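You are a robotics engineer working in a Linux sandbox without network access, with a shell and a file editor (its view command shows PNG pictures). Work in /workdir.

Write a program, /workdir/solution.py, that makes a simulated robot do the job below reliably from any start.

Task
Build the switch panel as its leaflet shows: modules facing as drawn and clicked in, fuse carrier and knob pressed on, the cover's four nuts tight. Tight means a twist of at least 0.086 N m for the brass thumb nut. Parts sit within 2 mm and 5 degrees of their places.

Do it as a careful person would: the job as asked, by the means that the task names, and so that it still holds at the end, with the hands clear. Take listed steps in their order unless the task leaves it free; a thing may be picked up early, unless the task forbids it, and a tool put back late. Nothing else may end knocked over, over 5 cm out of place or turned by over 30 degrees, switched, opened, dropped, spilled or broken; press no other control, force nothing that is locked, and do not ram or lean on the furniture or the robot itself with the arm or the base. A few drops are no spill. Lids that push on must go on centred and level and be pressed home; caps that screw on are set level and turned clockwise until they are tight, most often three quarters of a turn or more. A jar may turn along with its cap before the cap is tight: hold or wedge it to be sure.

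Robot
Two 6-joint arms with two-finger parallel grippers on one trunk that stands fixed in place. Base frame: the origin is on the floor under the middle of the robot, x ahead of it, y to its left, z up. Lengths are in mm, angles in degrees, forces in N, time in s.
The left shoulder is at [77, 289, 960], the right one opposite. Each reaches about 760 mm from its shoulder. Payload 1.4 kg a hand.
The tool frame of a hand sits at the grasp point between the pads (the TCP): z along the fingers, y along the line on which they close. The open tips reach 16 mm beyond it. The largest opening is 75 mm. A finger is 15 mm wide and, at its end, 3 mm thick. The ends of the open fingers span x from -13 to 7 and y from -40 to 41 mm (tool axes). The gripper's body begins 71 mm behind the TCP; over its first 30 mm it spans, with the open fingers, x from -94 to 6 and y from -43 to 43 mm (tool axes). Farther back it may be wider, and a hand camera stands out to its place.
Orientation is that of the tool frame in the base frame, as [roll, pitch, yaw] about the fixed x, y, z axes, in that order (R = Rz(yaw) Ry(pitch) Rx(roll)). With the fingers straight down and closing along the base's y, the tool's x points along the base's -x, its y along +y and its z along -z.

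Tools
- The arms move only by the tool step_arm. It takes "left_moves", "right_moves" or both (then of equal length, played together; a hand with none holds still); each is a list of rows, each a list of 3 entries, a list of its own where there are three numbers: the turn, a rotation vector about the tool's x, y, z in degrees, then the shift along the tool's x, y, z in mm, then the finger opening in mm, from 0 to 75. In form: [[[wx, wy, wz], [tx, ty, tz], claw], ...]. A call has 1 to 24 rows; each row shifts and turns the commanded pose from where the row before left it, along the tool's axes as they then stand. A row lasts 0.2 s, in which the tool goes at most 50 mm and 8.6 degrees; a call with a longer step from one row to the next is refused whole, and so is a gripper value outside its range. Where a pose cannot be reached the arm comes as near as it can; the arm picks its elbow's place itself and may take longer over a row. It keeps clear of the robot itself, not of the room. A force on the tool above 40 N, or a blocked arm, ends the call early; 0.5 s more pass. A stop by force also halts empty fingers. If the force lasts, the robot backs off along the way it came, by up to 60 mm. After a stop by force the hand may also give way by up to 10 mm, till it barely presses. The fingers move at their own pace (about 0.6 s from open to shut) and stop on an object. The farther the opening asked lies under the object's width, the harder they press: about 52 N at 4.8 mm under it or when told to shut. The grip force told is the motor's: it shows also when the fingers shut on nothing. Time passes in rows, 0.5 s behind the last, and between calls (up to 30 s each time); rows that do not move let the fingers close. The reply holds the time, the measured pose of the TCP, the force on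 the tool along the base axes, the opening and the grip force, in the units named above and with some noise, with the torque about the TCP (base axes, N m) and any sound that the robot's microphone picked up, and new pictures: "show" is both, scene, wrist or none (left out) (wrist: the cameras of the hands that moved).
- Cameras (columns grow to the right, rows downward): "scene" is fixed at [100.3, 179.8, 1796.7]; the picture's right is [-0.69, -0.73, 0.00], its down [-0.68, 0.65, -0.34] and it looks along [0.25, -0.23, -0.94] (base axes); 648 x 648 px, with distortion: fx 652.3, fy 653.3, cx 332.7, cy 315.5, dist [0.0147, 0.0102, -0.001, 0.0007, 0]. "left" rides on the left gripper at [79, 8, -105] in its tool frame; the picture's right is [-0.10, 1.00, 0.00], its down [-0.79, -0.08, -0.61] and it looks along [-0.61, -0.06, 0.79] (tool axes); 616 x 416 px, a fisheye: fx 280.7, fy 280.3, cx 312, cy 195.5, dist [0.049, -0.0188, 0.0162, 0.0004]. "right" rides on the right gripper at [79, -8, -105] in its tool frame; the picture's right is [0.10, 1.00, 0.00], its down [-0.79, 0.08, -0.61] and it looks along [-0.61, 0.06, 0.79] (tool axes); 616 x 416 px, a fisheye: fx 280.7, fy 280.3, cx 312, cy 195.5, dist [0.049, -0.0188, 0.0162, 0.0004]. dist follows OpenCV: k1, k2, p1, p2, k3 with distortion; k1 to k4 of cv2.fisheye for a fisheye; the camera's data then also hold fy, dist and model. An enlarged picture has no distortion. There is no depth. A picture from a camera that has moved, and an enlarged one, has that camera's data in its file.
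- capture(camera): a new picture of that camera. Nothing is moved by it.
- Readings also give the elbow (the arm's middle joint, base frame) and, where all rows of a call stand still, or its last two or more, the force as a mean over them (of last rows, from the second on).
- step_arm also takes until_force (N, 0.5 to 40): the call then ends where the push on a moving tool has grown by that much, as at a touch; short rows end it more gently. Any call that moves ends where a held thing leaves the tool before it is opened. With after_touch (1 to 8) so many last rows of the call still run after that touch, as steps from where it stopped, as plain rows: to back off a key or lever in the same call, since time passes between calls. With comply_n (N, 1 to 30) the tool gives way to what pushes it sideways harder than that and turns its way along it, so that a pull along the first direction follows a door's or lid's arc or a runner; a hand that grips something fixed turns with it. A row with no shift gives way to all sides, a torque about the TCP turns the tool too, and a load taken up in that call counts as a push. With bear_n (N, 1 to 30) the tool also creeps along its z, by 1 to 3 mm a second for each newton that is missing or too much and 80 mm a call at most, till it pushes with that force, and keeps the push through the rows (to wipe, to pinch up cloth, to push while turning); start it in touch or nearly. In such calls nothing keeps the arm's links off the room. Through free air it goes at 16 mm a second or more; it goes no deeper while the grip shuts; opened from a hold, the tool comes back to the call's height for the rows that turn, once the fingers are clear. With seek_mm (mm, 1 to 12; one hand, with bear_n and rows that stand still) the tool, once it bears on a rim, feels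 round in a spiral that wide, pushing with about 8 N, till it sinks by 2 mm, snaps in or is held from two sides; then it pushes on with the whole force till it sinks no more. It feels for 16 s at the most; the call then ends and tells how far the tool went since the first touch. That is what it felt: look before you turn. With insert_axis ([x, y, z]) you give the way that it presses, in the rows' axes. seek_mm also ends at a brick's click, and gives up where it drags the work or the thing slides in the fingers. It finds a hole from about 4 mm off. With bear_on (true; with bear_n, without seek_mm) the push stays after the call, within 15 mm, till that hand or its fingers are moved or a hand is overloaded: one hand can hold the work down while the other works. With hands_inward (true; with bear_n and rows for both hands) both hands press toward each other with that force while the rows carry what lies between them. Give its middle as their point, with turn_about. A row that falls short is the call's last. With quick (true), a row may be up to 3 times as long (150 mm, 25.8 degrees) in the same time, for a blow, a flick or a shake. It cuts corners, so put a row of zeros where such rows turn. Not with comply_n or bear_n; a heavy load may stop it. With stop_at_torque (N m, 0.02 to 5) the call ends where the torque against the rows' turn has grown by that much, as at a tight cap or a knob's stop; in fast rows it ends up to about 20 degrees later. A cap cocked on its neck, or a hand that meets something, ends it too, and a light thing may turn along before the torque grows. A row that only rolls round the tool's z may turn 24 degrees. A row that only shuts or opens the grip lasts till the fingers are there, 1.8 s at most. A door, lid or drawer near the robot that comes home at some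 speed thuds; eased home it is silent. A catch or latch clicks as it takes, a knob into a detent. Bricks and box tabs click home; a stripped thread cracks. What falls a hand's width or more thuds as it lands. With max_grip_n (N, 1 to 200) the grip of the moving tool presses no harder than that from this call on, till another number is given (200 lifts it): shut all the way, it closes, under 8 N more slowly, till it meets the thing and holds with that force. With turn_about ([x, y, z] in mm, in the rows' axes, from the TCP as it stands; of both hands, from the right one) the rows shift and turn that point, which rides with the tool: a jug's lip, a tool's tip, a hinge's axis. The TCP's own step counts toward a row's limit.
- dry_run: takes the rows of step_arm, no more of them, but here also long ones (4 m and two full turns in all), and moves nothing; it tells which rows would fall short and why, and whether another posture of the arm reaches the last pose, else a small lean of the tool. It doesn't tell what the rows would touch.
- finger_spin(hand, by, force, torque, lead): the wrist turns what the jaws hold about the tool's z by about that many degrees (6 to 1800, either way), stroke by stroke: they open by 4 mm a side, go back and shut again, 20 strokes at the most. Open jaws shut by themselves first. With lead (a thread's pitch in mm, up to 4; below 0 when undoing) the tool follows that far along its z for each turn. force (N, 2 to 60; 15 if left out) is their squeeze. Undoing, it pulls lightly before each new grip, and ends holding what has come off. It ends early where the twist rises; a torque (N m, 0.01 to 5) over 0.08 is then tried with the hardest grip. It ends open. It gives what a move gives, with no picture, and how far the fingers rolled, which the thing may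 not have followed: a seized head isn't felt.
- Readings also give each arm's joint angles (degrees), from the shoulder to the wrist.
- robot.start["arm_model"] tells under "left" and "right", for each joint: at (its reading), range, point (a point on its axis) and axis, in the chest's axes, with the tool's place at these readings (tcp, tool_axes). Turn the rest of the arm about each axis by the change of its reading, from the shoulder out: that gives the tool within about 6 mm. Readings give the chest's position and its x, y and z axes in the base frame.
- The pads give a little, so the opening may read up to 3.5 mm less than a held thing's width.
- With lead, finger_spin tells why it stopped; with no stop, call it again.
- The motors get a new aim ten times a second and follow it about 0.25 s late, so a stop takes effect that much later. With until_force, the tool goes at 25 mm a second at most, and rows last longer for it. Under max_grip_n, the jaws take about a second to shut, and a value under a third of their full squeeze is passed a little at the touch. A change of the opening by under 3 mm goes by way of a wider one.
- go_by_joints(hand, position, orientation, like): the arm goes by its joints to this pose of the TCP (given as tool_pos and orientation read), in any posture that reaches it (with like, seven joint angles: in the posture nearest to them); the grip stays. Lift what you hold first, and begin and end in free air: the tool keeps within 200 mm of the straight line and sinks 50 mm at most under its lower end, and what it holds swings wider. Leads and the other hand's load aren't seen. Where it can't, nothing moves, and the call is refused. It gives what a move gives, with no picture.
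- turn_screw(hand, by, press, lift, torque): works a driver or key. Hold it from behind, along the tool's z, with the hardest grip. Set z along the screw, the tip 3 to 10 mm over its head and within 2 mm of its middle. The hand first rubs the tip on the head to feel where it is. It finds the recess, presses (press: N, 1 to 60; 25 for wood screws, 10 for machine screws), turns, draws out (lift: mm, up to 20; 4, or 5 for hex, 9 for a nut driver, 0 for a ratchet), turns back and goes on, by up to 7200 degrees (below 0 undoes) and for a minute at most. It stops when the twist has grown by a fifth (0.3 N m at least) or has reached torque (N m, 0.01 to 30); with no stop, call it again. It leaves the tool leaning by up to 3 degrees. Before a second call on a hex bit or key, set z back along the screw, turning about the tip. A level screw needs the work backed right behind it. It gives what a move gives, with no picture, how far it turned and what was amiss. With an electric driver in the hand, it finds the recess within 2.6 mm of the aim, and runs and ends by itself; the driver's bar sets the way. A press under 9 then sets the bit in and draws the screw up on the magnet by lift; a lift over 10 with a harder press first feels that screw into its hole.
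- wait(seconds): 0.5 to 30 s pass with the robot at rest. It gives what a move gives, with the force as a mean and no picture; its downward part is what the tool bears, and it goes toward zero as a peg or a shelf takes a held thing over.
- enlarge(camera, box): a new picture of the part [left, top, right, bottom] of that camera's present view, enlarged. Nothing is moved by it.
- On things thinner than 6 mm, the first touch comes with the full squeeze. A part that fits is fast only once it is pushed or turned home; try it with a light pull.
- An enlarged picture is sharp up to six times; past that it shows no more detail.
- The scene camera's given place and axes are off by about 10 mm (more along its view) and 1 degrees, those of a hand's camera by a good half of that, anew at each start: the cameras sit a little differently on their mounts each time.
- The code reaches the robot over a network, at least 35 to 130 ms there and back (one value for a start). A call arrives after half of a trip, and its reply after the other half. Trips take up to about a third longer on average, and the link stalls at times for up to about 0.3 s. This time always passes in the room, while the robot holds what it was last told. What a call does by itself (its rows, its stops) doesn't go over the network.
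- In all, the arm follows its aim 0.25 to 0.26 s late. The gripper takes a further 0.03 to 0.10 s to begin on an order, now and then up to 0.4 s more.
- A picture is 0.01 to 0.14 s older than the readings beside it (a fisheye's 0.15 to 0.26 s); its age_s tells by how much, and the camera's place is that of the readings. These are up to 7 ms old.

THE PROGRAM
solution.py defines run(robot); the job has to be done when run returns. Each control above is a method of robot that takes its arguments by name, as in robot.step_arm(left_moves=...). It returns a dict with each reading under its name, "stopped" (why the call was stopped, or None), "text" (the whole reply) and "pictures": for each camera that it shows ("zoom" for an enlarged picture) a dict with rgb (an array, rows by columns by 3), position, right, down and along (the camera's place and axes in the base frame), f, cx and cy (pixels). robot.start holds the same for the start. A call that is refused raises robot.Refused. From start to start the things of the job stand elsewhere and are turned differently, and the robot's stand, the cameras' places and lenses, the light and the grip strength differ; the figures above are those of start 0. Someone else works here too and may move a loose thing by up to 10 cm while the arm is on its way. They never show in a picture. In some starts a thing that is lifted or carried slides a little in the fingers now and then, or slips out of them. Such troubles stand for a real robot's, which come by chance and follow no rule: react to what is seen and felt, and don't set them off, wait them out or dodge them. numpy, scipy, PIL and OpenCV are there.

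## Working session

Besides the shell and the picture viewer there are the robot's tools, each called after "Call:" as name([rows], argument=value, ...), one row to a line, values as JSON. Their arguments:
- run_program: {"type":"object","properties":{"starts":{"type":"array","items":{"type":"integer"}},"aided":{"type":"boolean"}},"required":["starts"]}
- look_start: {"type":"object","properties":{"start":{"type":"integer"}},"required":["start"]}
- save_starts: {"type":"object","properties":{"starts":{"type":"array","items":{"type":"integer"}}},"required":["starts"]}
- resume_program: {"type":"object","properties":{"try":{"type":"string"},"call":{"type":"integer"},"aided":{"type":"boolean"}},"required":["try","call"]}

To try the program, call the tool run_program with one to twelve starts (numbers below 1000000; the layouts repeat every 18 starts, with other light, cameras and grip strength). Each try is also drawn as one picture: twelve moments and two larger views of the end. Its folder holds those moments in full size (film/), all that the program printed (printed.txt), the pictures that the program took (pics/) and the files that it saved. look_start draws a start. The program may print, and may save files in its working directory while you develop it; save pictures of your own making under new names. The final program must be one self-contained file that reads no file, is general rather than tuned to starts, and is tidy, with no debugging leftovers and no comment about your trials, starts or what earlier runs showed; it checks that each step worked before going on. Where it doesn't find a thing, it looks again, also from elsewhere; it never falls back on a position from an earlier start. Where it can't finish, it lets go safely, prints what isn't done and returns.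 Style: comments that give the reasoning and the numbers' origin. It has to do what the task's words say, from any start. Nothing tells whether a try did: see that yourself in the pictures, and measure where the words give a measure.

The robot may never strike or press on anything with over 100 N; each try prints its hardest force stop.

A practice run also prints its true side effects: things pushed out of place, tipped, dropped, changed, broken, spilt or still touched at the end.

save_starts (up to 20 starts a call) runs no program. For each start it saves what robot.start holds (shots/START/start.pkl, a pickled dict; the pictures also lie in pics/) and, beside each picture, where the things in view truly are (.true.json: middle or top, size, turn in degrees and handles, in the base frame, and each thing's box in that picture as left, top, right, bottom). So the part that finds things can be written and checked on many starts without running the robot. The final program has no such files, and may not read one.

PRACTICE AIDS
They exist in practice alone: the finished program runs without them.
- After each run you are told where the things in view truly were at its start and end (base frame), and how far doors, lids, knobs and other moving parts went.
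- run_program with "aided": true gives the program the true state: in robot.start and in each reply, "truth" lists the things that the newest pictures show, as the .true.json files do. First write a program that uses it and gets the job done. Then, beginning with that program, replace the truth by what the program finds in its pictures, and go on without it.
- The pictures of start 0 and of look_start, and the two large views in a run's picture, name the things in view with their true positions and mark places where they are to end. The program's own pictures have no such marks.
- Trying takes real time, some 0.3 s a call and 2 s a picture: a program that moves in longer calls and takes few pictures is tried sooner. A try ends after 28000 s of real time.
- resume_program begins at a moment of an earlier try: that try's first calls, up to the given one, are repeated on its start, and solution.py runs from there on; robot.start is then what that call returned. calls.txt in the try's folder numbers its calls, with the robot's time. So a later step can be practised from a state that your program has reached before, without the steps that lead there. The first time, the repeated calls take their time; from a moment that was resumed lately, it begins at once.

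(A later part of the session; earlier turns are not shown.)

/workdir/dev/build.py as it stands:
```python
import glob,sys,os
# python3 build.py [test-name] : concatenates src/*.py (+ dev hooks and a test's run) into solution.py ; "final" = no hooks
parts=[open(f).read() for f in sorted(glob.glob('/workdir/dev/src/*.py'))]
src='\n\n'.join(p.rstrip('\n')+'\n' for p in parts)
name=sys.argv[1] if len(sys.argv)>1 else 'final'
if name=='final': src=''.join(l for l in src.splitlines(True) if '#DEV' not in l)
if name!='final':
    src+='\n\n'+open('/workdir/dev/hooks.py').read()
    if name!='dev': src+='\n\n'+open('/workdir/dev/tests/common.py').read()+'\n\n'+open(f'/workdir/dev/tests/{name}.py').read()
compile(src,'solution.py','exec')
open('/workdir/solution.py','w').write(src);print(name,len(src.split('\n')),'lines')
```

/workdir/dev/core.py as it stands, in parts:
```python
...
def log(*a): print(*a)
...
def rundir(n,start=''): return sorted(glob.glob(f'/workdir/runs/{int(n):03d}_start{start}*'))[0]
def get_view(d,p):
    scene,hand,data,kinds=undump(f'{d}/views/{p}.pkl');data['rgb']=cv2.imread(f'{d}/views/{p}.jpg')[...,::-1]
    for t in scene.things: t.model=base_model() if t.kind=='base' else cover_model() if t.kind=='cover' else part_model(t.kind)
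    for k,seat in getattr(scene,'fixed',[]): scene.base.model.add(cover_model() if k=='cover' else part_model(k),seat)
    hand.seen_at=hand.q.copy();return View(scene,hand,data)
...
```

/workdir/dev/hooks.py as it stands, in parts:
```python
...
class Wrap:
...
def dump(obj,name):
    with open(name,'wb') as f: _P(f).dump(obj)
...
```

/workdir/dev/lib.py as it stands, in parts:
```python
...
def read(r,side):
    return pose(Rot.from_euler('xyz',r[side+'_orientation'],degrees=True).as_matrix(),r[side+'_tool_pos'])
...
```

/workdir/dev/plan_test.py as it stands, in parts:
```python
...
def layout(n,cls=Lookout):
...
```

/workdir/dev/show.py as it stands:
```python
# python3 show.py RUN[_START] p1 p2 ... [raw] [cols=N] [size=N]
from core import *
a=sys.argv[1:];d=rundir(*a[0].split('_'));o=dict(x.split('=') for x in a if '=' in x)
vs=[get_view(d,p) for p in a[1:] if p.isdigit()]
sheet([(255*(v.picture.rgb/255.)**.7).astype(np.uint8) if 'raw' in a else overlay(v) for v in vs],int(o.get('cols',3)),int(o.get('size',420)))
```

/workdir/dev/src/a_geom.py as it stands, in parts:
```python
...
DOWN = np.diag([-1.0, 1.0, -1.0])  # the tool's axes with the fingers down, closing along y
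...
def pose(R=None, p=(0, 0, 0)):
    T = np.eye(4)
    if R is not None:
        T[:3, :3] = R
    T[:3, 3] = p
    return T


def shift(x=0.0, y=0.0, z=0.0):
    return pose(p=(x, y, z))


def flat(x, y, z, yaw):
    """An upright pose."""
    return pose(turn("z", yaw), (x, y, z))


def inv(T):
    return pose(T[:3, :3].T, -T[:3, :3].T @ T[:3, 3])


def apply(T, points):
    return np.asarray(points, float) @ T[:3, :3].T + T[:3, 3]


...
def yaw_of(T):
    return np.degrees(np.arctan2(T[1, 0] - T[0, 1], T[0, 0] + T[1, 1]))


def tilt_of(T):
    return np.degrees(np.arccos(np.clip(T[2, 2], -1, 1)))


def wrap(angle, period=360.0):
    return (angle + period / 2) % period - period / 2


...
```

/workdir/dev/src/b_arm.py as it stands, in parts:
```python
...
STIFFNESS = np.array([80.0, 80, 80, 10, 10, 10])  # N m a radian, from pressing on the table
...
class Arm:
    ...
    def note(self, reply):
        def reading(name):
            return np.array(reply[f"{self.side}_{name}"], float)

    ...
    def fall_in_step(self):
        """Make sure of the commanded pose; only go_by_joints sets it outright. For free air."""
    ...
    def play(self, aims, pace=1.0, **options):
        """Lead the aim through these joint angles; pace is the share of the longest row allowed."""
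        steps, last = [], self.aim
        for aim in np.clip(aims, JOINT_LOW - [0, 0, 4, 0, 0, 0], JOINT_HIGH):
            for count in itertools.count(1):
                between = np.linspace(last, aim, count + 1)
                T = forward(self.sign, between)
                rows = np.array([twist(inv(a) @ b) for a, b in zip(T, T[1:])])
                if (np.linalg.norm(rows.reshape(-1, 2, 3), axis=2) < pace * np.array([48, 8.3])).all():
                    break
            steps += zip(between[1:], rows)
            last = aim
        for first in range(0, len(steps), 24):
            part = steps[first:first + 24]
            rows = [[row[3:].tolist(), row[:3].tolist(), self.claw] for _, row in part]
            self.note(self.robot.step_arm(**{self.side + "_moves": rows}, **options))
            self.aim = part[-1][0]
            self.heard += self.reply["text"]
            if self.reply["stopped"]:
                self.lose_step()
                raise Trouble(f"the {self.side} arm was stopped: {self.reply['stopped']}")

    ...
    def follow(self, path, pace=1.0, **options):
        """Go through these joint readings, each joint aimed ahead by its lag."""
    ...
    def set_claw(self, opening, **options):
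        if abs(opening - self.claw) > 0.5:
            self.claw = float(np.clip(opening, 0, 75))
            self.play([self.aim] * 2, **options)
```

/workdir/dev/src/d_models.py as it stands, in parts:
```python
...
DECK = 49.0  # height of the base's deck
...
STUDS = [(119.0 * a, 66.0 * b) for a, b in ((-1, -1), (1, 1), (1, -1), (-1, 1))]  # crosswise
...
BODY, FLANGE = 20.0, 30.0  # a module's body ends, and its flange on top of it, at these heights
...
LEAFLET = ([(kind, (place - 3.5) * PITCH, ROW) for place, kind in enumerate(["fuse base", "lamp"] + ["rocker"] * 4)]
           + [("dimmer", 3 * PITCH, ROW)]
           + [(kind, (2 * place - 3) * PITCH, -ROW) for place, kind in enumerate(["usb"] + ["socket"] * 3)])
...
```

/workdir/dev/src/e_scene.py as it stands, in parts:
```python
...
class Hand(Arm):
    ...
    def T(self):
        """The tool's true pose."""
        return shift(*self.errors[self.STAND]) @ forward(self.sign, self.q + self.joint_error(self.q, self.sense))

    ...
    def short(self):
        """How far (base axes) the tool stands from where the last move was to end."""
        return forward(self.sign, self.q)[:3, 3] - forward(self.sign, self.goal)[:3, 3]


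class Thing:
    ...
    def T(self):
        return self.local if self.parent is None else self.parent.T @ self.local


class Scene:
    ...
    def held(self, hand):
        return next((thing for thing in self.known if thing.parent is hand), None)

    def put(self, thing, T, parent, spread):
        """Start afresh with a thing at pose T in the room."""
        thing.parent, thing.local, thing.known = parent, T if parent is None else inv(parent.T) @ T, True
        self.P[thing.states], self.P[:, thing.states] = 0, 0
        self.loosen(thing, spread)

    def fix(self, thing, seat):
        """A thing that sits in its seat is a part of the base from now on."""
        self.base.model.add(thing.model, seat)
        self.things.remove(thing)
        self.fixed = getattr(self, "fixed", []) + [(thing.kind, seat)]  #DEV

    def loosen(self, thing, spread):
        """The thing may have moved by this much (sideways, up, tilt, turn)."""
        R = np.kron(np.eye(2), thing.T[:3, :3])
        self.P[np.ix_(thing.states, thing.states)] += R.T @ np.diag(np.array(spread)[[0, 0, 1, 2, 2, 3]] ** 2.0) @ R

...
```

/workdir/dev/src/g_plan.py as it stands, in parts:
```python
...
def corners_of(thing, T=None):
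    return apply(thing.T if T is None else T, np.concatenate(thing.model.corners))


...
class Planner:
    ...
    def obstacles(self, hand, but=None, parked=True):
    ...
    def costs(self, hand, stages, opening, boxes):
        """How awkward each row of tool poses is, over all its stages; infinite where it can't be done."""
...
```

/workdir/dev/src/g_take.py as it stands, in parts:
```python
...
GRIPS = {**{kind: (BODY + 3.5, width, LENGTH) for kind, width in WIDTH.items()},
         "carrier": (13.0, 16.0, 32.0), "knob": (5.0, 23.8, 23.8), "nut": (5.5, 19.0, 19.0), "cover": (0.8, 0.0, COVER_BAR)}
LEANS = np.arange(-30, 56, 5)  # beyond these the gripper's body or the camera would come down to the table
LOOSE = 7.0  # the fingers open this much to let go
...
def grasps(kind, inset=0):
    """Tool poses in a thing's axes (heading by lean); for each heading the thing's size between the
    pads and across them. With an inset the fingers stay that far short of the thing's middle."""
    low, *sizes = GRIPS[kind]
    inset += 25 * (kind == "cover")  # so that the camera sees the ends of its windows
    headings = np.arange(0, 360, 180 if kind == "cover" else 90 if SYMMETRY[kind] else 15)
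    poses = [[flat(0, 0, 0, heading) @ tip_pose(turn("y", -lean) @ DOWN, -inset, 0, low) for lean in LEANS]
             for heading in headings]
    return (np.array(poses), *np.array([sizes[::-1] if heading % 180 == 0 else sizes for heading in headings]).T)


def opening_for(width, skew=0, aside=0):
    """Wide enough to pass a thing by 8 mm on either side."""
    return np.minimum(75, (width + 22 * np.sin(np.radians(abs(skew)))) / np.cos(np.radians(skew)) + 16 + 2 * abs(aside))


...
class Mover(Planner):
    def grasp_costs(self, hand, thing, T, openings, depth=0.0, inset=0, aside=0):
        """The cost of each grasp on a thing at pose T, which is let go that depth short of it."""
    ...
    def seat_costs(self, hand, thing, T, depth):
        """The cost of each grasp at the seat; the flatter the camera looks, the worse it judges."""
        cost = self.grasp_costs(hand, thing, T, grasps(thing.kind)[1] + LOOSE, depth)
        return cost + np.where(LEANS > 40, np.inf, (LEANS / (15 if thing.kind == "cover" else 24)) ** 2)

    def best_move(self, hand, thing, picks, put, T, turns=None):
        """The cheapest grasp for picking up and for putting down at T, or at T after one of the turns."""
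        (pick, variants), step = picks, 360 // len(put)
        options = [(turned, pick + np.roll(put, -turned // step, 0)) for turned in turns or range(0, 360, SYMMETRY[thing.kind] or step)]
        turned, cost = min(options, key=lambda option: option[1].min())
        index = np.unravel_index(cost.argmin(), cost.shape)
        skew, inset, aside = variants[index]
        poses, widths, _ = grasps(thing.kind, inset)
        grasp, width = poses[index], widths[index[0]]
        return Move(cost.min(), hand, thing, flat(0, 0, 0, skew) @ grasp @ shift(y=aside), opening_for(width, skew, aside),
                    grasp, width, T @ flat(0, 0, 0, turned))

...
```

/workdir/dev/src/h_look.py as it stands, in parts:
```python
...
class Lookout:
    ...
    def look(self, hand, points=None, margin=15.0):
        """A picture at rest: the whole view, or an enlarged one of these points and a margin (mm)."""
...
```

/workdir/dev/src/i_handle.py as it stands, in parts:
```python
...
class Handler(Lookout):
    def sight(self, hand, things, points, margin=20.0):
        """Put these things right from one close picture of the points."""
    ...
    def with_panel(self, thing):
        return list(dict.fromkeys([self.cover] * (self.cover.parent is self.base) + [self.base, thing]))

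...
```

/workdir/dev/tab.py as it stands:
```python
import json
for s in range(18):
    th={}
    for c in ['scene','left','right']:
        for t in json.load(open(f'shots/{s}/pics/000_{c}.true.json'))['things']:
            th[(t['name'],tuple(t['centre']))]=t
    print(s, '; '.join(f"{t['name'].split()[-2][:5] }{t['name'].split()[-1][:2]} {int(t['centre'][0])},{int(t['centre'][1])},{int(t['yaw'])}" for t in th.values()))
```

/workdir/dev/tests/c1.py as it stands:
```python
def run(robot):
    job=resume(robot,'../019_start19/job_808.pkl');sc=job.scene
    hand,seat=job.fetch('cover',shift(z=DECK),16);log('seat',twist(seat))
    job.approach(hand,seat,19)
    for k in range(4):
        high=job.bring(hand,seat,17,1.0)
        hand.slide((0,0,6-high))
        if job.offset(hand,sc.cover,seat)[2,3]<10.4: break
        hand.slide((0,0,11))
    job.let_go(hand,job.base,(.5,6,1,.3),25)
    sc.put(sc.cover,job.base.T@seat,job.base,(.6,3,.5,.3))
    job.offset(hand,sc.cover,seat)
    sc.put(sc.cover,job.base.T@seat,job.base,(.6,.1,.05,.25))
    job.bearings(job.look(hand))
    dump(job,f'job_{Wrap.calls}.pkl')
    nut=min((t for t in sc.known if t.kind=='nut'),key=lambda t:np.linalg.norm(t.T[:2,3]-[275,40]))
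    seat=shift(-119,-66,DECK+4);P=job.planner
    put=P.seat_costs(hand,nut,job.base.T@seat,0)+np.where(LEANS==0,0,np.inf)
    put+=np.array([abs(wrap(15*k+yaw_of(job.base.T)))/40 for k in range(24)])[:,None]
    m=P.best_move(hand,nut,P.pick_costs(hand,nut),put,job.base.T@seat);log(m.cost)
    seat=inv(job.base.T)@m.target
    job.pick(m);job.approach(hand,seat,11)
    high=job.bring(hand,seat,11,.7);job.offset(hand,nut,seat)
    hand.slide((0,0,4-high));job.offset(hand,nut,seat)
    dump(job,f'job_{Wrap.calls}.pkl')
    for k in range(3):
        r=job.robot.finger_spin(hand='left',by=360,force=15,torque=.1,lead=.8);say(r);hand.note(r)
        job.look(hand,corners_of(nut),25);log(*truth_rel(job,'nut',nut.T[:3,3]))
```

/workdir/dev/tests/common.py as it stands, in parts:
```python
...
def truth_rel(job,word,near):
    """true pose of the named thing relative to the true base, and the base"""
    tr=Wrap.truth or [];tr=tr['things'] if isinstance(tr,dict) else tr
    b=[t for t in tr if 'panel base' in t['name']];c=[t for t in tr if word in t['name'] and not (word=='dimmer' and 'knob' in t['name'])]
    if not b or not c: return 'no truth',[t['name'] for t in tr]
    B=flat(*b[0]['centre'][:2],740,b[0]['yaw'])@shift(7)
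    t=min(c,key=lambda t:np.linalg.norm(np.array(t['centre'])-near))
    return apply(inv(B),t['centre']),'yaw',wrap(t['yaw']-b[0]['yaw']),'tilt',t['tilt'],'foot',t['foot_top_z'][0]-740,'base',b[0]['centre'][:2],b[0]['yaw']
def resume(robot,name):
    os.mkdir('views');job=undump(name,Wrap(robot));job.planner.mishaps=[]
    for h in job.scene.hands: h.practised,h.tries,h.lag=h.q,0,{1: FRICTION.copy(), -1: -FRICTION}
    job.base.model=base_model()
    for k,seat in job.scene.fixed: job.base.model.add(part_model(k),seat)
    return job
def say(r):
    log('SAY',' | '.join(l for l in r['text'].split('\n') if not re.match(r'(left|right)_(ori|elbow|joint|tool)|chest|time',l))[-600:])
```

```bash
cd /workdir; dev/lg 22_19 SAY; grep SAY runs/022_start19/log.txt; ls runs/022_start19/*.pkl
```

```text
0 PLAN cover left 1.2 lean 5 odd [0. 0. 0. 0. 0. 0.] [437.09 420.76] 
2 align [0.17 0.61 0.92] [0.11 0.08 0.28] short [-0.45 -0.4 0.27]
2 shut 25.9 59.1 [-0.94 -0.9 -0.24]
3 held [0.31 -0.29 0.14 0.19 -0.22 -0.4 ]
3 seat [-0. -0. 49. 0. 0. 0.]
5 align [-0.92 1.65 -1.07] [0.18 -0.09 -0.09] short [-1.36 0.92 -1.33]
6 align [-1.11 0.01 -1.49] [0.08 0.1 -0.14] short [-0.84 -0.12 -1.52]
7 offset [-0.43 -0.66 9.28 0.46 0.03 0.03] short [-0.77 -0.14 2.37] [-0.7 0.3 0.7] tilt 0 foot 57.0
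8 offset [-0.48 -0.86 -0.01 0.67 -0.05 -0.13] short [-2.3 -0.05 -3.36] [0.3 -0.8 -2.3] tilt 0 foot 48.0
9 0.3934419285570756
11 align [2.45 -0.17 0.96] [-0.15 -0.22 -0.22] short [0.61 -0.96 1.31]
11 shut 16.5 58.8 [-0.13 0.01 0.04]
12 held [0.55 -0.04 -0.63 -0.15 -0.25 0.74]
14 align [0.78 -1.37 -0.38] [-0.41 0.65 -0.78] short [0.45 -0.28 -0.33]
15 align [0.19 -0.47 0.23] [-0.11 -0.02 -0.59] short [0.34 -0.21 0.12]
16 offset [-0.04 -0.54 11.04 -0.11 0.02 -0.64] short [0.24 -0.21 0.03] [0.2 0. 1.6] tilt 0 foot 64.0
17 offset [-1.19 -0.98 5.29 0.14 0.89 -2.01] short [0.16 -0.82 0.12] [1.2 1.2 4.1] tilt 0 foot 57.0
18 [-118.88 -64.96 63. ] yaw 120.0 tilt 0 foot 56.0 base [432.0, 90.0] -91.0
19 [-118.77 -65.94 62. ] yaw 128.0 tilt 0 foot 55.0 base [432.0, 90.0] -92.0
20 [-118.73 -66.94 61. ] yaw 137.0 tilt 0 foot 54.0 base [432.0, 90.0] -92.0
[ 134 c66 p17] SAY left_wrist_force: [-1.7, 0.4, -0.5] | left_mean force: [-2.37, 0.43, -0.92] | left_moment: [-0.03, -0.04, 0.03] | left_grip_width: 27.2 | left_grasp_force: 0.1 | right_wrist_force: [-0.1, -0.9, 0.2] | right_mean force: [0.56, -0.16, 0.27] | right_moment: [0.03, 0.03, -0.02] | right_grip_width: 30.0 | right_grasp_force: 0.1 | head pan, tilt: [10.4, 58.6] | hardest press of base, trunk or arm so far: 48 N | stops so far: 3 | fingers rolled: 360.0 | strokes: 4
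[ 165 c69 p18] SAY left_wrist_force: [-2.3, 0.6, -0.6] | left_mean force: [-2.09, 0.36, -0.48] | left_moment: [-0.01, -0.03, 0.0] | left_grip_width: 28.0 | left_grasp_force: 0.1 | right_wrist_force: [0.6, -0.5, 0.3] | right_mean force: [0.4, 0.06, 0.0] | right_moment: [0.04, 0.02, 0.03] | right_grip_width: 30.0 | right_grasp_force: 0.1 | head pan, tilt: [10.4, 58.6] | hardest press of base, trunk or arm so far: 48 N | stops so far: 3 | fingers rolled: 360.0 | strokes: 4
[ 198 c72 p19] SAY left_wrist_force: [-2.1, 0.7, -0.5] | left_mean force: [-2.14, 0.18, -1.07] | left_moment: [-0.04, -0.07, 0.01] | left_grip_width: 28.0 | left_grasp_force: 0.0 | right_wrist_force: [0.1, 0.0, -0.3] | right_mean force: [0.33, 0.01, 0.04] | right_moment: [-0.01, 0.03, 0.01] | right_grip_width: 30.0 | right_grasp_force: 0.1 | head pan, tilt: [10.4, 58.6] | hardest press of base, trunk or arm so far: 48 N | stops so far: 3 | fingers rolled: 360.0 | strokes: 4
runs/022_start19/job_36.pkl
runs/022_start19/job_65.pkl
```

```bash
cd /workdir; head -2 runs/022_start19/calls.txt; tail -13 runs/022_start19/calls.txt; cd dev; python3 show.py 22_19 13 15 17 20 cols=4 size=330
```

```text
1 1.0 s go_by_joints
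2 3.3 s step_arm
870 1271.0 s enlarge
871 1272.2 s step_arm
872 1273.2 s wait
873 1273.3 s enlarge
874 1305.0 s finger_spin
875 1306.0 s wait
876 1306.1 s enlarge
877 1337.6 s finger_spin
878 1338.7 s wait
879 1338.7 s enlarge
880 1369.0 s finger_spin
881 1370.1 s wait
882 1370.2 s enlarge
```

View /workdir/dev/v/a.png

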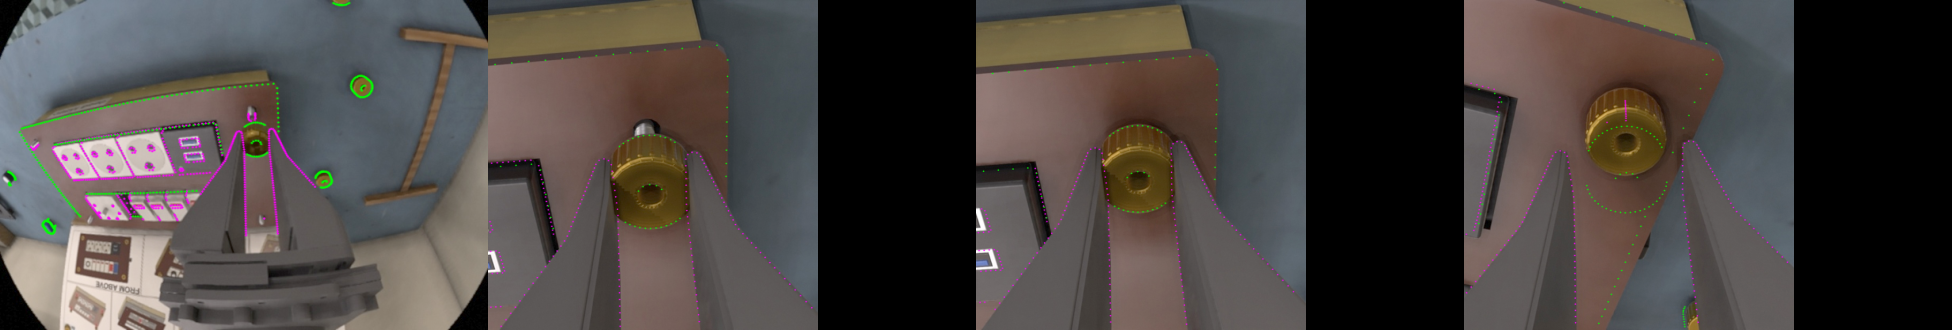

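```bash
cd /workdir/dev; cat > t.py <<'E'
from core import *
for p in (16,17,18,19,20):
    v=get_view(rundir(22,19),p);h=v.hand;print(p,h.q,apply(inv(v.scene.base.T@shift(-119,-66,53)),apply(h.T,(0,0,16.3))),yaw_of(h.T@pose(DOWN)),tilt_of(h.T@pose(DOWN)))
E
python3 t.py
cat > tests/n1.py <<'E'
def run(robot):
    job=resume(robot,'../022_start19/job_65.pkl');sc=job.scene;hand=job.left;nut=sc.held(hand)
    for k in range(3):
        r=job.robot.finger_spin(hand='left',by=1080,force=15,torque=.1,lead=.8);say(r);hand.note(r)
        job.look(hand,corners_of(nut),25);log(*truth_rel(job,'nut',nut.T[:3,3]),apply(inv(sc.base.T@shift(-119,-66,53)),apply(hand.T,(0,0,16.3))))
        if 'rolled: 1080' not in r['text']: log(r['text'][:300],r['stopped']);break
E
python3 build.py n1
```

```text
16 [ 17.09  28.51 105.33  45.73  93.11  14.7 ] [ 0.46 -0.2  17.55] -1.1984720429340407 0.44803008107178893
17 [ 17.18  29.19 106.08  44.19  93.11  14.8 ] [ 1.   -0.42 10.46] -1.1957032014655498 0.5471122004813485
18 [ 15.98  30.02 104.73  45.21  93.01  19.6 ] [-0.95  3.88 10.71] 4.787785638864737 0.2566407844577498
19 [ 15.01  29.45 104.58  45.72  93.09  26.3 ] [-1.67  6.49 14.38] 12.472626066081814 0.37477926877305356
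20 [ 13.87  28.1  106.23  44.63  93.22  32.59] [-4.47  7.16 15.57] 19.91597483960529 0.9934852252656474
n1 1829 lines
```

Call:
resume_program(try="022_start19", call=873, aided=true)

```text
start 19: the program ran to its end; ended at 1368 s after 3 calls; force stops 0; side effects: none; picture: runs/023_start19/film.png
truly, at the start (base frame, mm): yellow switch panel base middle [431.0, 89.0, 770.0], turned -91.0 degrees; brown cover plate middle [434.0, 424.0, 754.0], turned 1.0 degrees; grey fuse base middle [582.0, -168.0, 755.0], turned -105.0 degrees; red pilot lamp module middle [306.0, -23.0, 756.0], turned 155.0 degrees; rocker switch middle [475.0, -343.0, 758.0], turned -60.0 degrees; rocker switch middle [426.0, -146.0, 758.0], turned 64.0 degrees; rocker switch middle [638.0, -177.0, 758.0], turned -180.0 degrees; rocker switch middle [608.0, -234.0, 758.0], turned -82.0 degrees; dimmer module middle [336.0, -155.0, 760.0], turned 82.0 degrees; black usb module middle [371.0, -337.0, 755.0], turned -72.0 degrees; three-pin socket module middle [312.0, -252.0, 755.0], turned 72.0 degrees; three-pin socket module middle [409.0, -215.0, 755.0], turned -52.0 degrees; three-pin socket module middle [515.0, -212.0, 755.0], turned -87.0 degrees; blue fuse carrier middle [587.0, -277.0, 751.0], turned -109.0 degrees; black dimmer knob middle [443.0, -279.0, 747.0], turned 177.0 degrees; brass thumb nut middle [275.0, 40.0, 747.0], turned -34.0 degrees
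truly, at the end (base frame, mm): yellow switch panel base middle [433.0, 90.0, 770.0], turned -92.0 degrees; brown cover plate middle [432.0, 84.0, 790.0], turned -92.0 degrees; grey fuse base middle [473.0, 161.0, 783.0], turned -92.0 degrees; red pilot lamp module middle [471.0, 138.0, 784.0], turned -92.0 degrees; rocker switch middle [471.0, 116.0, 786.0], turned -92.0 degrees; rocker switch middle [469.0, 71.0, 786.0], turned -91.0 degrees; rocker switch middle [638.0, -177.0, 758.0], turned -180.0 degrees; rocker switch middle [470.0, 94.0, 786.0], turned -92.0 degrees; dimmer module middle [468.0, 15.0, 788.0], turned -92.0 degrees; black usb module middle [398.0, 152.0, 783.0], turned -92.0 degrees; three-pin socket module middle [394.0, 17.0, 783.0], turned -92.0 degrees; three-pin socket module middle [395.0, 62.0, 783.0], turned -92.0 degrees; three-pin socket module middle [397.0, 107.0, 783.0], turned -92.0 degrees; blue fuse carrier middle [587.0, -277.0, 751.0], turned -109.0 degrees; black dimmer knob middle [443.0, -279.0, 747.0], turned 177.0 degrees; brass thumb nut middle [371.0, 205.0, 802.0], turned -3.0 degrees
```

```bash
cd /workdir; sed -E 's/SAY.*stops so far/SAY/' runs/023_start19/log.txt | cut -c1-400; tail -7 runs/023_start19/calls.txt
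```

```text
[ 139 c1 p0] STOPPED finger_spin the grip shut on nothing
[ 139 c1 p0] SAY: 3 | fingers rolled: 710.0 | strokes: 6 | stopped: the grip shut on nothing
[ 141 c2 p0] enlarge ['stopped', 'text', '3.71 times; it has an f, cx and cy of its own', 'truth', 'pictures']
[ 141 c3 p1] [-119.77  -65.98   62.  ] yaw 89.0 tilt 0 foot 55.0 base [433.0, 90.0] -92.0 [-2.6  19.7  10.15]
[ 141 c3 p1] time: 1366.9
left_tool_pos: [388.1, 205.1, 817.5]
left_orientation: [177.0, 3.2, -179.7]
left_wrist_force: [-0.7, 0.4, 1.1]
left_mean force: [0.49, -0.15, 0.49]
left_moment: [0.06, 0.0, 0.01]
left_grip_width: 0.0
left_grasp_force: 45.6
left_joint angles: [15.9, 31.0, 0.0, 102.8, 43.9, 93.8, 16.3]
le the grip shut on nothing
870 1271.0 s enlarge
871 1272.2 s step_arm
872 1273.2 s wait
873 1273.3 s enlarge
874 1366.9 s finger_spin
875 1368.0 s wait
876 1368.1 s enlarge
```

```bash
cd /workdir/dev; python3 - <<'E'
p='src/g_take.py';s=open(p).read()
s=s.replace('"nut": (5.5, 19.0, 19.0)','"nut": (4.0, 19.0, 19.0)')
s=s.replace('''        cost = self.grasp_costs(hand, thing, T, grasps(thing.kind)[1] + LOOSE, depth)
        return cost +''','''        cost = self.grasp_costs(hand, thing, T, grasps(thing.kind)[1] + LOOSE, depth)
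        if thing.kind == "nut":
            cost += self.strokes(hand, thing, T)[0]
        return cost +''')
s=s.replace('''    def best_move(''','''    def strokes(self, hand, nut, T):
        """For each grasp on a nut at pose T: the cost and the angle of the best clockwise stroke from it."""
        poses, widths, _ = grasps(nut.kind)
        single, step = self.costs(hand, [T @ poses], opening_for(widths[0]), self.obstacles(hand, nut)), 360 // len(poses)
        angles = np.arange(0, 151, step)
        worst = np.maximum.accumulate([np.roll(single, angle // step, 0) for angle in angles])
        cost = worst[2:] + 300 / angles[2:, None, None]
        return cost.min(0), angles[2:][cost.argmin(0)]

    def best_move(''')
open(p,'w').write(s)
E
cat > t.py <<'E'
from plan_test import *
for n in range(18):
    job=layout(n);sc=job.scene;P=job.planner
    for k,x,y in LEAFLET: sc.fix(next(t for t in sc.things if t.kind==k),shift(x,y,DECK-BODY))
    sc.put(sc.cover,sc.base.T@shift(z=DECK),sc.base,(1,1,1,1));nut=next(t for t in sc.known if t.kind=='nut');out=[]
    for x,y in STUDS:
        T=sc.base.T@shift(x,y,DECK+4);o=[]
        for h in sc.hands:
            c=P.seat_costs(h,nut,T,5);i=np.unravel_index(c.argmin(),c.shape)
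            if np.isfinite(c.min()): o.append(f"{h.side[0]}{c.min():.1f}/l{LEANS[i[1]]}/a{P.strokes(h,nut,T)[1][i]}")
        out.append(f"({T[0,3]:.0f},{T[1,3]:.0f}) "+' '.join(o))
    print(n,' | '.join(out))
E
python3 t.py
```

```text
0 (541,-75) r4.2/l25/a120 l7.4/l40/a75 | (413,165) r6.5/l35/a75 l2.4/l0/a150 | (545,163) l3.4/l20/a135 | (409,-73) r2.4/l5/a150 l3.6/l20/a135
1 (367,202) r10.0/l40/a45 l2.4/l0/a150 | (495,-38) r3.4/l20/a135 l4.8/l30/a105 | (363,-36) r2.4/l5/a150 l2.6/l10/a150 | (499,200) l3.1/l20/a150
2 (300,166) r6.7/l30/a75 l2.4/l0/a150 | (440,-68) r2.8/l15/a150 l4.1/l20/a105 | (308,-72) r2.4/l0/a150 l2.6/l10/a150 | (432,170) r7.2/l40/a75 l2.7/l10/a150
3 (428,110) r4.8/l30/a105 l2.4/l5/a150 | (581,-116) r5.0/l30/a105 | (449,-127) r2.5/l5/a150 l6.1/l40/a105 | (560,121) l4.1/l25/a120
4 (467,149) r7.5/l40/a75 l2.5/l0/a150 | (591,-93) r5.6/l35/a105 | (459,-89) r2.6/l10/a150 l5.3/l30/a90 | (599,145) l5.3/l30/a90
5 (500,-103) r2.9/l15/a150 l7.0/l40/a90 | (298,79) r2.6/l10/a150 l2.4/l0/a150 | (422,122) r5.3/l30/a105 l2.4/l5/a150 | (375,-146) r2.4/l0/a150 l4.9/l30/a105
6 (408,94) r4.0/l25/a120 l2.4/l5/a150 | (540,-144) r3.4/l20/a135 | (408,-144) r2.4/l0/a150 l5.4/l35/a105 | (540,94) r9.2/l40/a60 l3.9/l20/a120
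7 (466,137) r6.7/l40/a90 l2.5/l0/a150 | (594,-103) r5.8/l35/a105 | (462,-101) r2.6/l10/a150 l5.6/l30/a90 | (598,135) l5.5/l30/a90
8 (470,154) r8.1/l40/a75 l2.5/l0/a150 | (594,-88) r6.0/l35/a105 | (462,-84) r2.6/l10/a150 l5.2/l35/a120 | (602,150) l5.4/l30/a90
9 (311,102) r2.9/l10/a150 l2.4/l0/a150 | (456,-128) r2.8/l15/a150 l6.3/l40/a105 | (324,-135) r2.4/l0/a150 l3.6/l15/a120 | (443,109) r5.4/l30/a90 l2.6/l10/a150
10 (422,154) r6.5/l35/a75 l2.4/l0/a150 | (554,-84) r4.4/l25/a105 l9.5/l40/a60 | (422,-84) r2.5/l5/a150 l4.1/l20/a105 | (554,154) l3.6/l20/a120
11 (353,147) r4.3/l25/a105 l2.4/l0/a150 | (502,-81) r3.3/l20/a135 l6.2/l35/a90 | (370,-90) r2.4/l0/a150 l3.3/l15/a135 | (485,156) r9.1/l40/a60 l2.6/l10/a150
12 (404,149) r5.4/l35/a105 l2.4/l0/a150 | (536,-89) r3.7/l20/a120 l8.2/l40/a60 | (404,-89) r2.4/l0/a150 l3.7/l20/a120 | (536,149) l3.3/l15/a135
13 (311,128) r3.6/l10/a135 l2.4/l0/a150 | (447,-108) r2.8/l15/a150 l5.4/l35/a105 | (315,-110) r2.4/l0/a150 l3.1/l10/a150 | (443,130) r5.8/l35/a90 l2.8/l15/a150
14 (352,232) l2.4/l-5/a150 | (544,40) r6.6/l40/a90 l4.9/l30/a105 | (417,4) r2.8/l10/a150 l2.7/l10/a150 | (479,269) l2.4/l0/a150
15 (454,149) r6.8/l40/a90 l2.4/l0/a150 | (586,-89) r5.5/l35/a105 | (454,-89) r2.6/l10/a150 l5.1/l30/a105 | (586,149) l4.8/l30/a105
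16 (371,121) r3.9/l20/a120 l2.4/l0/a150 | (495,-121) r2.9/l10/a150 l7.7/l40/a75 | (363,-117) r2.4/l0/a150 l3.6/l20/a120 | (503,117) r7.8/l40/a75 l3.0/l15/a150
17 (304,199) r10.9/l40/a45 l2.4/l0/a150 | (436,-39) r2.6/l10/a150 l3.4/l20/a135 | (304,-39) r2.4/l0/a150 l2.4/l5/a150 | (436,199) r9.9/l40/a45 l2.4/l5/a150
```

```bash
cd /workdir/dev; cat >> src/j_job.py <<'E'

    def stroke(self, hand, seat, grasp, start, end, **options):
        """Turn the tool about a stud from one angle to another; gives the twist (N m) at the end."""
        angles = np.linspace(start, end, 2 + int(abs(end - start) / 7))
        path = np.array([hand.reading(self.base.T @ seat @ flat(0, 0, 0, angle) @ grasp) for angle in angles])
        hand.follow(path, **options)
        # By virtual work: what pushes sideways on the stud drops out.
        return STIFFNESS * np.radians(hand.goal - hand.q) @ (path[-1] - path[-2]) / abs(angles[-1] - angles[-2])
E
cat > tests/n1.py <<'E'
def run(robot):
    job=resume(robot,'../022_start19/job_65.pkl');sc=job.scene;hand=job.left;nut=sc.held(hand);P=job.planner
    seat=shift(-119,-66,DECK+4);height=5.0
    cost=P.seat_costs(hand,nut,job.base.T@seat,5);i=np.unravel_index(cost.argmin(),cost.shape)
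    grasp=grasps('nut')[0][i];angle=P.strokes(hand,nut,job.base.T@seat)[1][i];log(i,angle)
    now=inv(job.base.T@seat@shift(z=height))@hand.T
    log('first',job.stroke(hand,seat@shift(z=4),now,0,-45))
    hand.set_claw(35);sc.put(nut,job.base.T@seat@shift(z=height),job.base,(.3,1,.5,.1))
    job.stroke(hand,seat@shift(z=height),now,-45,wrap(yaw_of(grasp@inv(now))))
    grips=[15]*21+[25]*3+[40]*3+[200]*2
    for k,grip in enumerate(grips):
        sc.loosen(job.base,(1,0,0,.4));sc.loosen(nut,(0,.4,0,0))
        job.sight(hand,job.with_panel(nut),corners_of(nut),45)
        height=(inv(seat)@nut.local)[2,3];S=seat@shift(z=height)
        miss=apply(inv(job.base.T@S@grasp),hand.T[:3,3]);t=truth_rel(job,'nut',nut.T[:3,3])
        hand.follow([hand.reading(job.base.T@S@grasp)])
        hand.set_claw(0,max_grip_n=grip);w=hand.width,hand.squeeze
        tw=job.stroke(hand,S,grasp,0,-angle);short=hand.short;m=hand.reply['left_moment'][2];lag=(hand.goal-hand.q)[5]
        hand.set_claw(35)
        back=job.stroke(hand,S,grasp,-angle,0)
        log(k,grip,'h %.2f'%height,'miss',miss,'yaw',t[2],'ft',t[6],'base',t[8:],w,'tw %.2f back %.2f lag %.1f m %.2f'%(tw,back,lag,m),short.round(1))
E
python3 build.py n1
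```

```text
n1 1863 lines
```

Call:
resume_program(try="022_start19", call=873, aided=true)

```text
start 19: the program crashed; ended at 1601 s after 161 calls; force stops 0; side effects: none; picture: runs/024_start19/film.png
truly, at the start (base frame, mm): yellow switch panel base middle [431.0, 89.0, 770.0], turned -91.0 degrees; brown cover plate middle [434.0, 424.0, 754.0], turned 1.0 degrees; grey fuse base middle [582.0, -168.0, 755.0], turned -105.0 degrees; red pilot lamp module middle [306.0, -23.0, 756.0], turned 155.0 degrees; rocker switch middle [475.0, -343.0, 758.0], turned -60.0 degrees; rocker switch middle [426.0, -146.0, 758.0], turned 64.0 degrees; rocker switch middle [638.0, -177.0, 758.0], turned -180.0 degrees; rocker switch middle [608.0, -234.0, 758.0], turned -82.0 degrees; dimmer module middle [336.0, -155.0, 760.0], turned 82.0 degrees; black usb module middle [371.0, -337.0, 755.0], turned -72.0 degrees; three-pin socket module middle [312.0, -252.0, 755.0], turned 72.0 degrees; three-pin socket module middle [409.0, -215.0, 755.0], turned -52.0 degrees; three-pin socket module middle [515.0, -212.0, 755.0], turned -87.0 degrees; blue fuse carrier middle [587.0, -277.0, 751.0], turned -109.0 degrees; black dimmer knob middle [443.0, -279.0, 747.0], turned 177.0 degrees; brass thumb nut middle [275.0, 40.0, 747.0], turned -34.0 degrees
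truly, at the end (base frame, mm): yellow switch panel base middle [431.0, 90.0, 770.0], turned -91.0 degrees; brown cover plate middle [430.0, 83.0, 790.0], turned -91.0 degrees; grey fuse base middle [469.0, 161.0, 783.0], turned -91.0 degrees; red pilot lamp module middle [469.0, 139.0, 784.0], turned -91.0 degrees; rocker switch middle [468.0, 116.0, 786.0], turned -91.0 degrees; rocker switch middle [468.0, 71.0, 786.0], turned -91.0 degrees; rocker switch middle [638.0, -177.0, 758.0], turned -180.0 degrees; rocker switch middle [468.0, 94.0, 786.0], turned -91.0 degrees; dimmer module middle [467.0, 15.0, 788.0], turned -91.0 degrees; black usb module middle [395.0, 151.0, 783.0], turned -91.0 degrees; three-pin socket module middle [393.0, 16.0, 783.0], turned -91.0 degrees; three-pin socket module middle [394.0, 61.0, 783.0], turned -91.0 degrees; three-pin socket module middle [394.0, 106.0, 783.0], turned -91.0 degrees; blue fuse carrier middle [587.0, -277.0, 751.0], turned -109.0 degrees; black dimmer knob middle [443.0, -279.0, 747.0], turned 177.0 degrees; brass thumb nut middle [367.0, 203.0, 799.0], turned -3.0 degrees
Traceback (most recent call last):
  File "solution.py", line 1859, in run
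    tw=job.stroke(hand,S,grasp,0,-angle);short=hand.short;m=hand.reply['left_moment'][2];lag=(hand.goal-hand.q)[5]
  File "solution.py", line 1761, in stroke
    hand.follow(path, **options)
    ~~~~~~~~~~~^^^^^^^^^^^^^^^^^
  File "solution.py", line 242, in follow
    self.play(aims, pace, **options)
    ~~~~~~~~~^^^^^^^^^^^^^^^^^^^^^^^
  File "solution.py", line 224, in play
    raise Trouble(f"the {self.side} arm was stopped: {self.reply['stopped']}")
<run_path>.Trouble: the left arm was stopped: stopped in row 24 (left hand): the held thing left the tool; the commanded pose is now the measured one
```

```bash
cd /workdir; sed -E 's/^\[[^]]*\] //; s/  +/ /g; s/\[ /[/g' runs/024_start19/log.txt | cut -c1-200
```

```text
(np.int64(11), np.int64(6)) 150
first 0.17743947531161233
enlarge ['stopped', 'text', '2.19 times; it has an f, cx and cy of its own', 'truth', 'pictures']
0 15 h 5.67 miss [0.5 -0.52 -1.21] yaw 69.0 ft 57.0 base ([431.0, 89.0], -91.0) (18.4, 10.0) tw 0.27 back 0.21 lag -1.0 m 0.04 [-0.4 -1.7 -1.7]
1 15 h 5.75 miss [1.91 0.81 0.13] yaw -81.0 ft 56.0 base ([431.0, 89.0], -91.0) (17.0, 15.8) tw 0.20 back 0.21 lag -0.9 m 0.05 [-1. 0.6 -0.3]
2 15 h 5.56 miss [1.55 1.31 -0.28] yaw 129.0 ft 56.0 base ([431.0, 89.0], -91.0) (18.2, 15.7) tw 0.34 back 0.51 lag -1.0 m -0.02 [-0.3 -0.8 -0. ]
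3 15 h 5.14 miss [2.06 -0.63 0.66] yaw -6.0 ft 56.0 base ([431.0, 90.0], -91.0) (17.9, 15.2) tw 0.36 back 0.35 lag -1.0 m 0.04 [-0.3 -0.9 -0.5]
4 15 h 5.03 miss [1.08 1.03 -0.63] yaw -142.0 ft 55.0 base ([431.0, 90.0], -91.0) (18.0, 14.8) tw 0.25 back 0.39 lag -1.1 m 0.02 [-0.3 -1.3 -3.5]
5 15 h 4.79 miss [-1.89 0.72 -0.14] yaw 83.0 ft 55.0 base ([431.0, 90.0], -91.0) (17.8, 15.3) tw 0.26 back 0.26 lag -0.3 m 0.02 [0.2 -2.4 -0.8]
6 15 h 4.53 miss [-1.37 0.89 0.29] yaw -53.0 ft 55.0 base ([431.0, 90.0], -91.0) (18.1, 14.2) tw 0.32 back 0.57 lag -0.7 m 0.03 [0.6 -2.4 -1.9]
7 15 h 4.14 miss [-2.23 -0.87 0.71] yaw 172.0 ft 54.0 base ([431.0, 90.0], -91.0) (17.9, 15.6) tw 0.44 back 0.68 lag -0.9 m 0.05 [-0.1 -1.6 -0.4]
8 15 h 3.83 miss [0.81 -0.5 -0.19] yaw 37.0 ft 54.0 base ([431.0, 90.0], -91.0) (17.9, 15.0) tw 0.41 back 0.57 lag -0.9 m 0.09 [0.1 -1.7 -0.3]
9 15 h 3.58 miss [1.16 0. -0.53] yaw -97.0 ft 54.0 base ([431.0, 90.0], -91.0) (17.8, 14.0) tw 0.42 back 0.63 lag -0.8 m 0.02 [0.3 -1.3 -0. ]
10 15 h 3.38 miss [0.83 -1.14 0.17] yaw 128.0 ft 54.0 base ([431.0, 90.0], -91.0) (18.2, 15.4) tw 0.61 back 0.54 lag -0.9 m 0.05 [0.7 -1.9 -0.5]
11 15 h 3.13 miss [0.78 -0.5 0.31] yaw -9.0 ft 53.0 base ([431.0, 90.0], -91.0) (18.1, 15.4) tw 0.54 back 0.64 lag -0.8 m 0.06 [0.1 -1. -3.1]
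12 15 h 2.88 miss [0.36 -1.43 0.59] yaw -155.0 ft 53.0 base ([431.0, 90.0], -91.0) (18.0, 15.3) tw 0.53 back 0.76 lag -0.9 m 0.05 [0.6 -1.9 -1.2]
13 15 h 2.64 miss [0.13 -1.15 0.79] yaw 53.0 ft 53.0 base ([431.0, 90.0], -91.0) (16.9, 14.7) tw 0.41 back 0.55 lag -0.1 m 0.01 [0.9 -2.1 -1.1]
14 15 h 2.37 miss [0.6 -1.56 0.51] yaw -97.0 ft 52.0 base ([431.0, 90.0], -91.0) (17.9, 13.6) tw 0.72 back 0.89 lag -0.7 m 0.04 [0.5 -1.8 -3.6]
15 15 h 2.17 miss [0. -1.98 1.71] yaw 128.0 ft 52.0 base ([431.0, 90.0], -91.0) (18.0, 15.3) tw 0.71 back 0.83 lag -1.2 m 0.16 [0.9 -1.8 -2. ]
16 15 h 2.01 miss [0.27 -2.4 1.51] yaw 92.0 ft 52.0 base ([431.0, 90.0], -91.0) (17.1, 15.4) tw 0.77 back 1.02 lag -1.4 m 0.13 [0.9 -2.3 -2.4]
STOPPED step_arm stopped in row 24 (left hand): the held thing left the tool; the commanded pose is now the measured one
```

```bash
cd /workdir/dev; python3 - <<'E'
p='src/g_take.py';s=open(p).read()
s=s.replace("""    inset += 25 * (kind == "cover")  # so that the camera sees the ends of its windows
""","""    # The camera has to see the ends of the cover's windows; a nut needs room to roll along the pads.
    inset += {"cover": 25, "nut": 2}.get(kind, 0)
""")
open(p,'w').write(s)
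p='src/b_arm.py';s=open(p).read()
s=s.replace("""            self.note(self.robot.step_arm(**{self.side + "_moves": rows}, **options))
""","""            self.note(self.robot.step_arm(**{self.side + "_moves": rows}, **options, **({"quick": True} if pace > 1 else {})))
""")
open(p,'w').write(s)
p='src/j_job.py';s=open(p).read()
a=s.index("    def stroke(")
s=s[:a]+'''    def stroke(self, hand, seat, grasp, start, end, pace=1.0, **options):
        """Turn the tool about a stud from one angle to another."""
        angles = np.linspace(start, end, 2 + int(abs(end - start) / (7.5 * pace)))
        hand.follow([hand.reading(self.base.T @ seat @ flat(0, 0, 0, angle) @ grasp) for angle in angles], pace, **options)
'''
open(p,'w').write(s)
E
cat > tests/n1.py <<'E'
def mom(job,hand):
    ms=[]
    for _ in range(3): r=job.robot.wait(seconds=.5);ms.append(r['left_moment'][2])
    return ms
def run(robot):
    job=resume(robot,'../022_start19/job_65.pkl');sc=job.scene;hand=job.left;nut=sc.held(hand);P=job.planner
    seat=shift(-119,-66,DECK+4);height=5.0
    cost=P.seat_costs(hand,nut,job.base.T@seat,5);i=np.unravel_index(cost.argmin(),cost.shape)
    grasp=grasps('nut')[0][i];angle=P.strokes(hand,nut,job.base.T@seat)[1][i];log(i,angle)
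    now=inv(job.base.T@seat@shift(z=height))@hand.T
    job.stroke(hand,seat@shift(z=4),now,0,-45)
    hand.set_claw(35)
    def at_angle(): return wrap(yaw_of(inv(job.base.T@seat)@hand.T@inv(grasp))+angle/2)-angle/2
    tight=0;grips=[15,25,35,45,200,200]
    for k in range(30):
        S=seat@shift(z=height);t0=Wrap.sim
        job.stroke(hand,S,grasp,at_angle(),0,2.0);hand.fall_in_step()
        sc.put(nut,job.base.T@S,job.base,(.15,.7,.1,.1));sc.loosen(job.base,(.5,0,0,.2))
        job.sight(hand,job.with_panel(nut),corners_of(nut),45)
        miss=apply(inv(job.base.T@S@grasp),hand.T[:3,3]);t=truth_rel(job,'nut',nut.T[:3,3])
        hand.follow([hand.reading(job.base.T@S@grasp)])
        if tight==1: dump(job,f'job_{Wrap.calls}.pkl')
        if tight>len(grips): break
        hand.set_claw(0,max_grip_n=grips[tight-1] if tight else 30);w=hand.width,hand.squeeze;m0=hand.reply['left_moment'][2]
        try:
            if tight: job.stroke(hand,S,grasp,0,-20,.4)
            else: job.stroke(hand,S,grasp,0,-angle,stop_at_torque=.12)
        except Trouble: tight+=not tight
        else: tight+=tight>0
        m=[hand.reply['left_moment'][2]]+(mom(job,hand) if tight else []);a=at_angle();w+=(hand.width,)
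        height=max(0,height+a*.8/360)
        hand.set_claw(35)
        if not hand.in_step: hand.fall_in_step()
        log(k,'h %.1f %.1f'%(height,(inv(seat)@nut.local)[2,3]),'miss',miss.round(1),'yaw',t[2],'ft',t[6],t[8:],w,'a %.0f'%a,'m',m0,m,round(Wrap.sim-t0))
E
python3 build.py n1
```

```text
n1 1874 lines
```

Call:
resume_program(try="022_start19", call=873, aided=true)

```text
start 19: the program ran to its end; ended at 1374 s after 85 calls; force stops 0; side effects: none; picture: runs/025_start19/film.png
truly, at the start (base frame, mm): yellow switch panel base middle [431.0, 89.0, 770.0], turned -91.0 degrees; brown cover plate middle [434.0, 424.0, 754.0], turned 1.0 degrees; grey fuse base middle [582.0, -168.0, 755.0], turned -105.0 degrees; red pilot lamp module middle [306.0, -23.0, 756.0], turned 155.0 degrees; rocker switch middle [475.0, -343.0, 758.0], turned -60.0 degrees; rocker switch middle [426.0, -146.0, 758.0], turned 64.0 degrees; rocker switch middle [638.0, -177.0, 758.0], turned -180.0 degrees; rocker switch middle [608.0, -234.0, 758.0], turned -82.0 degrees; dimmer module middle [336.0, -155.0, 760.0], turned 82.0 degrees; black usb module middle [371.0, -337.0, 755.0], turned -72.0 degrees; three-pin socket module middle [312.0, -252.0, 755.0], turned 72.0 degrees; three-pin socket module middle [409.0, -215.0, 755.0], turned -52.0 degrees; three-pin socket module middle [515.0, -212.0, 755.0], turned -87.0 degrees; blue fuse carrier middle [587.0, -277.0, 751.0], turned -109.0 degrees; black dimmer knob middle [443.0, -279.0, 747.0], turned 177.0 degrees; brass thumb nut middle [275.0, 40.0, 747.0], turned -34.0 degrees
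truly, at the end (base frame, mm): yellow switch panel base middle [431.0, 90.0, 770.0], turned -91.0 degrees; brown cover plate middle [430.0, 83.0, 790.0], turned -91.0 degrees; grey fuse base middle [469.0, 161.0, 783.0], turned -91.0 degrees; red pilot lamp module middle [468.0, 138.0, 784.0], turned -91.0 degrees; rocker switch middle [468.0, 116.0, 786.0], turned -91.0 degrees; rocker switch middle [468.0, 71.0, 786.0], turned -90.0 degrees; rocker switch middle [638.0, -177.0, 758.0], turned -180.0 degrees; rocker switch middle [468.0, 93.0, 786.0], turned -91.0 degrees; dimmer module middle [467.0, 15.0, 788.0], turned -91.0 degrees; black usb module middle [395.0, 151.0, 783.0], turned -91.0 degrees; three-pin socket module middle [393.0, 16.0, 783.0], turned -91.0 degrees; three-pin socket module middle [393.0, 61.0, 783.0], turned -91.0 degrees; three-pin socket module middle [394.0, 106.0, 783.0], turned -91.0 degrees; blue fuse carrier middle [587.0, -277.0, 751.0], turned -109.0 degrees; black dimmer knob middle [443.0, -279.0, 747.0], turned 177.0 degrees; brass thumb nut middle [367.0, 203.0, 803.0], turned -167.0 degrees
```

```bash
cd /workdir; sed -E 's/^\[[^]]*\] //; s/  +/ /g; s/\[ /[/g' runs/025_start19/log.txt | cut -c1-200; ls runs/025_start19/*.pkl
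```

```text
(np.int64(11), np.int64(6)) 150
enlarge ['stopped', 'text', '2.17 times; it has an f, cx and cy of its own', 'truth', 'pictures']
STOPPED step_arm stopped in row 5 (left hand): the torque grew by the amount asked; the commanded pose is now the measured one
0 h 5.0 5.1 miss [-0.2 1.2 1.2] yaw 69.0 ft 57.0 ([431.0, 89.0], -91.0) (17.7, 28.7, 17.8) a -10 m -0.05 [-0.06, 0.0, -0.05, -0.06] 15
1 h 4.9 5.1 miss [-0.9 0. 1.2] yaw 60.0 ft 57.0 ([431.0, 89.0], -91.0) (17.4, 13.3, 17.4) a -19 m -0.03 [0.07, 0.05, 0.04, 0.05] 14
2 h 4.9 4.9 miss [-1.3 1.5 1.5] yaw 35.0 ft 57.0 ([431.0, 89.0], -91.0) (17.8, 22.0, 17.8) a -19 m 0.0 [0.04, 0.05, 0.0, 0.05] 13
3 h 4.8 4.8 miss [-0.3 1.4 1.1] yaw 14.0 ft 57.0 ([431.0, 90.0], -91.0) (16.9, 35.0, 16.9) a -20 m 0.02 [0.02, 0.06, 0.04, 0.06] 14
4 h 4.8 4.7 miss [-0.8 2. 1. ] yaw -13.0 ft 56.0 ([431.0, 90.0], -91.0) (17.8, 40.9, 17.8) a -20 m -0.03 [0.03, 0.08, 0.04, -0.01] 13
5 h 4.8 4.6 miss [-0.9 1. 0.7] yaw -33.0 ft 56.0 ([431.0, 90.0], -91.0) (16.8, 58.9, 16.8) a -19 m 0.0 [0.03, 0.06, 0.02, 0.05] 12
6 h 4.7 4.5 miss [-0.8 0.8 1.2] yaw -56.0 ft 56.0 ([431.0, 90.0], -91.0) (17.8, 59.1, 17.8) a -20 m -0.06 [0.02, 0.04, 0.04, 0.02] 12
runs/025_start19/job_19.pkl
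```

```bash
cd /workdir/dev; python3 - <<'E'
p='tests/n1.py';s=open(p).read()
s=s.replace("""            else: job.stroke(hand,S,grasp,0,-angle,stop_at_torque=.12)
""","""            else: job.stroke(hand,S,grasp,0,-15);job.stroke(hand,S,grasp,-15,-angle,stop_at_torque=.15)
""").replace("else: tight+=tight>0","else: tight+=tight>0 or hand.reply['left_moment'][2]>.14")
open(p,'w').write(s)
E
python3 build.py n1
```

```text
n1 1874 lines
```

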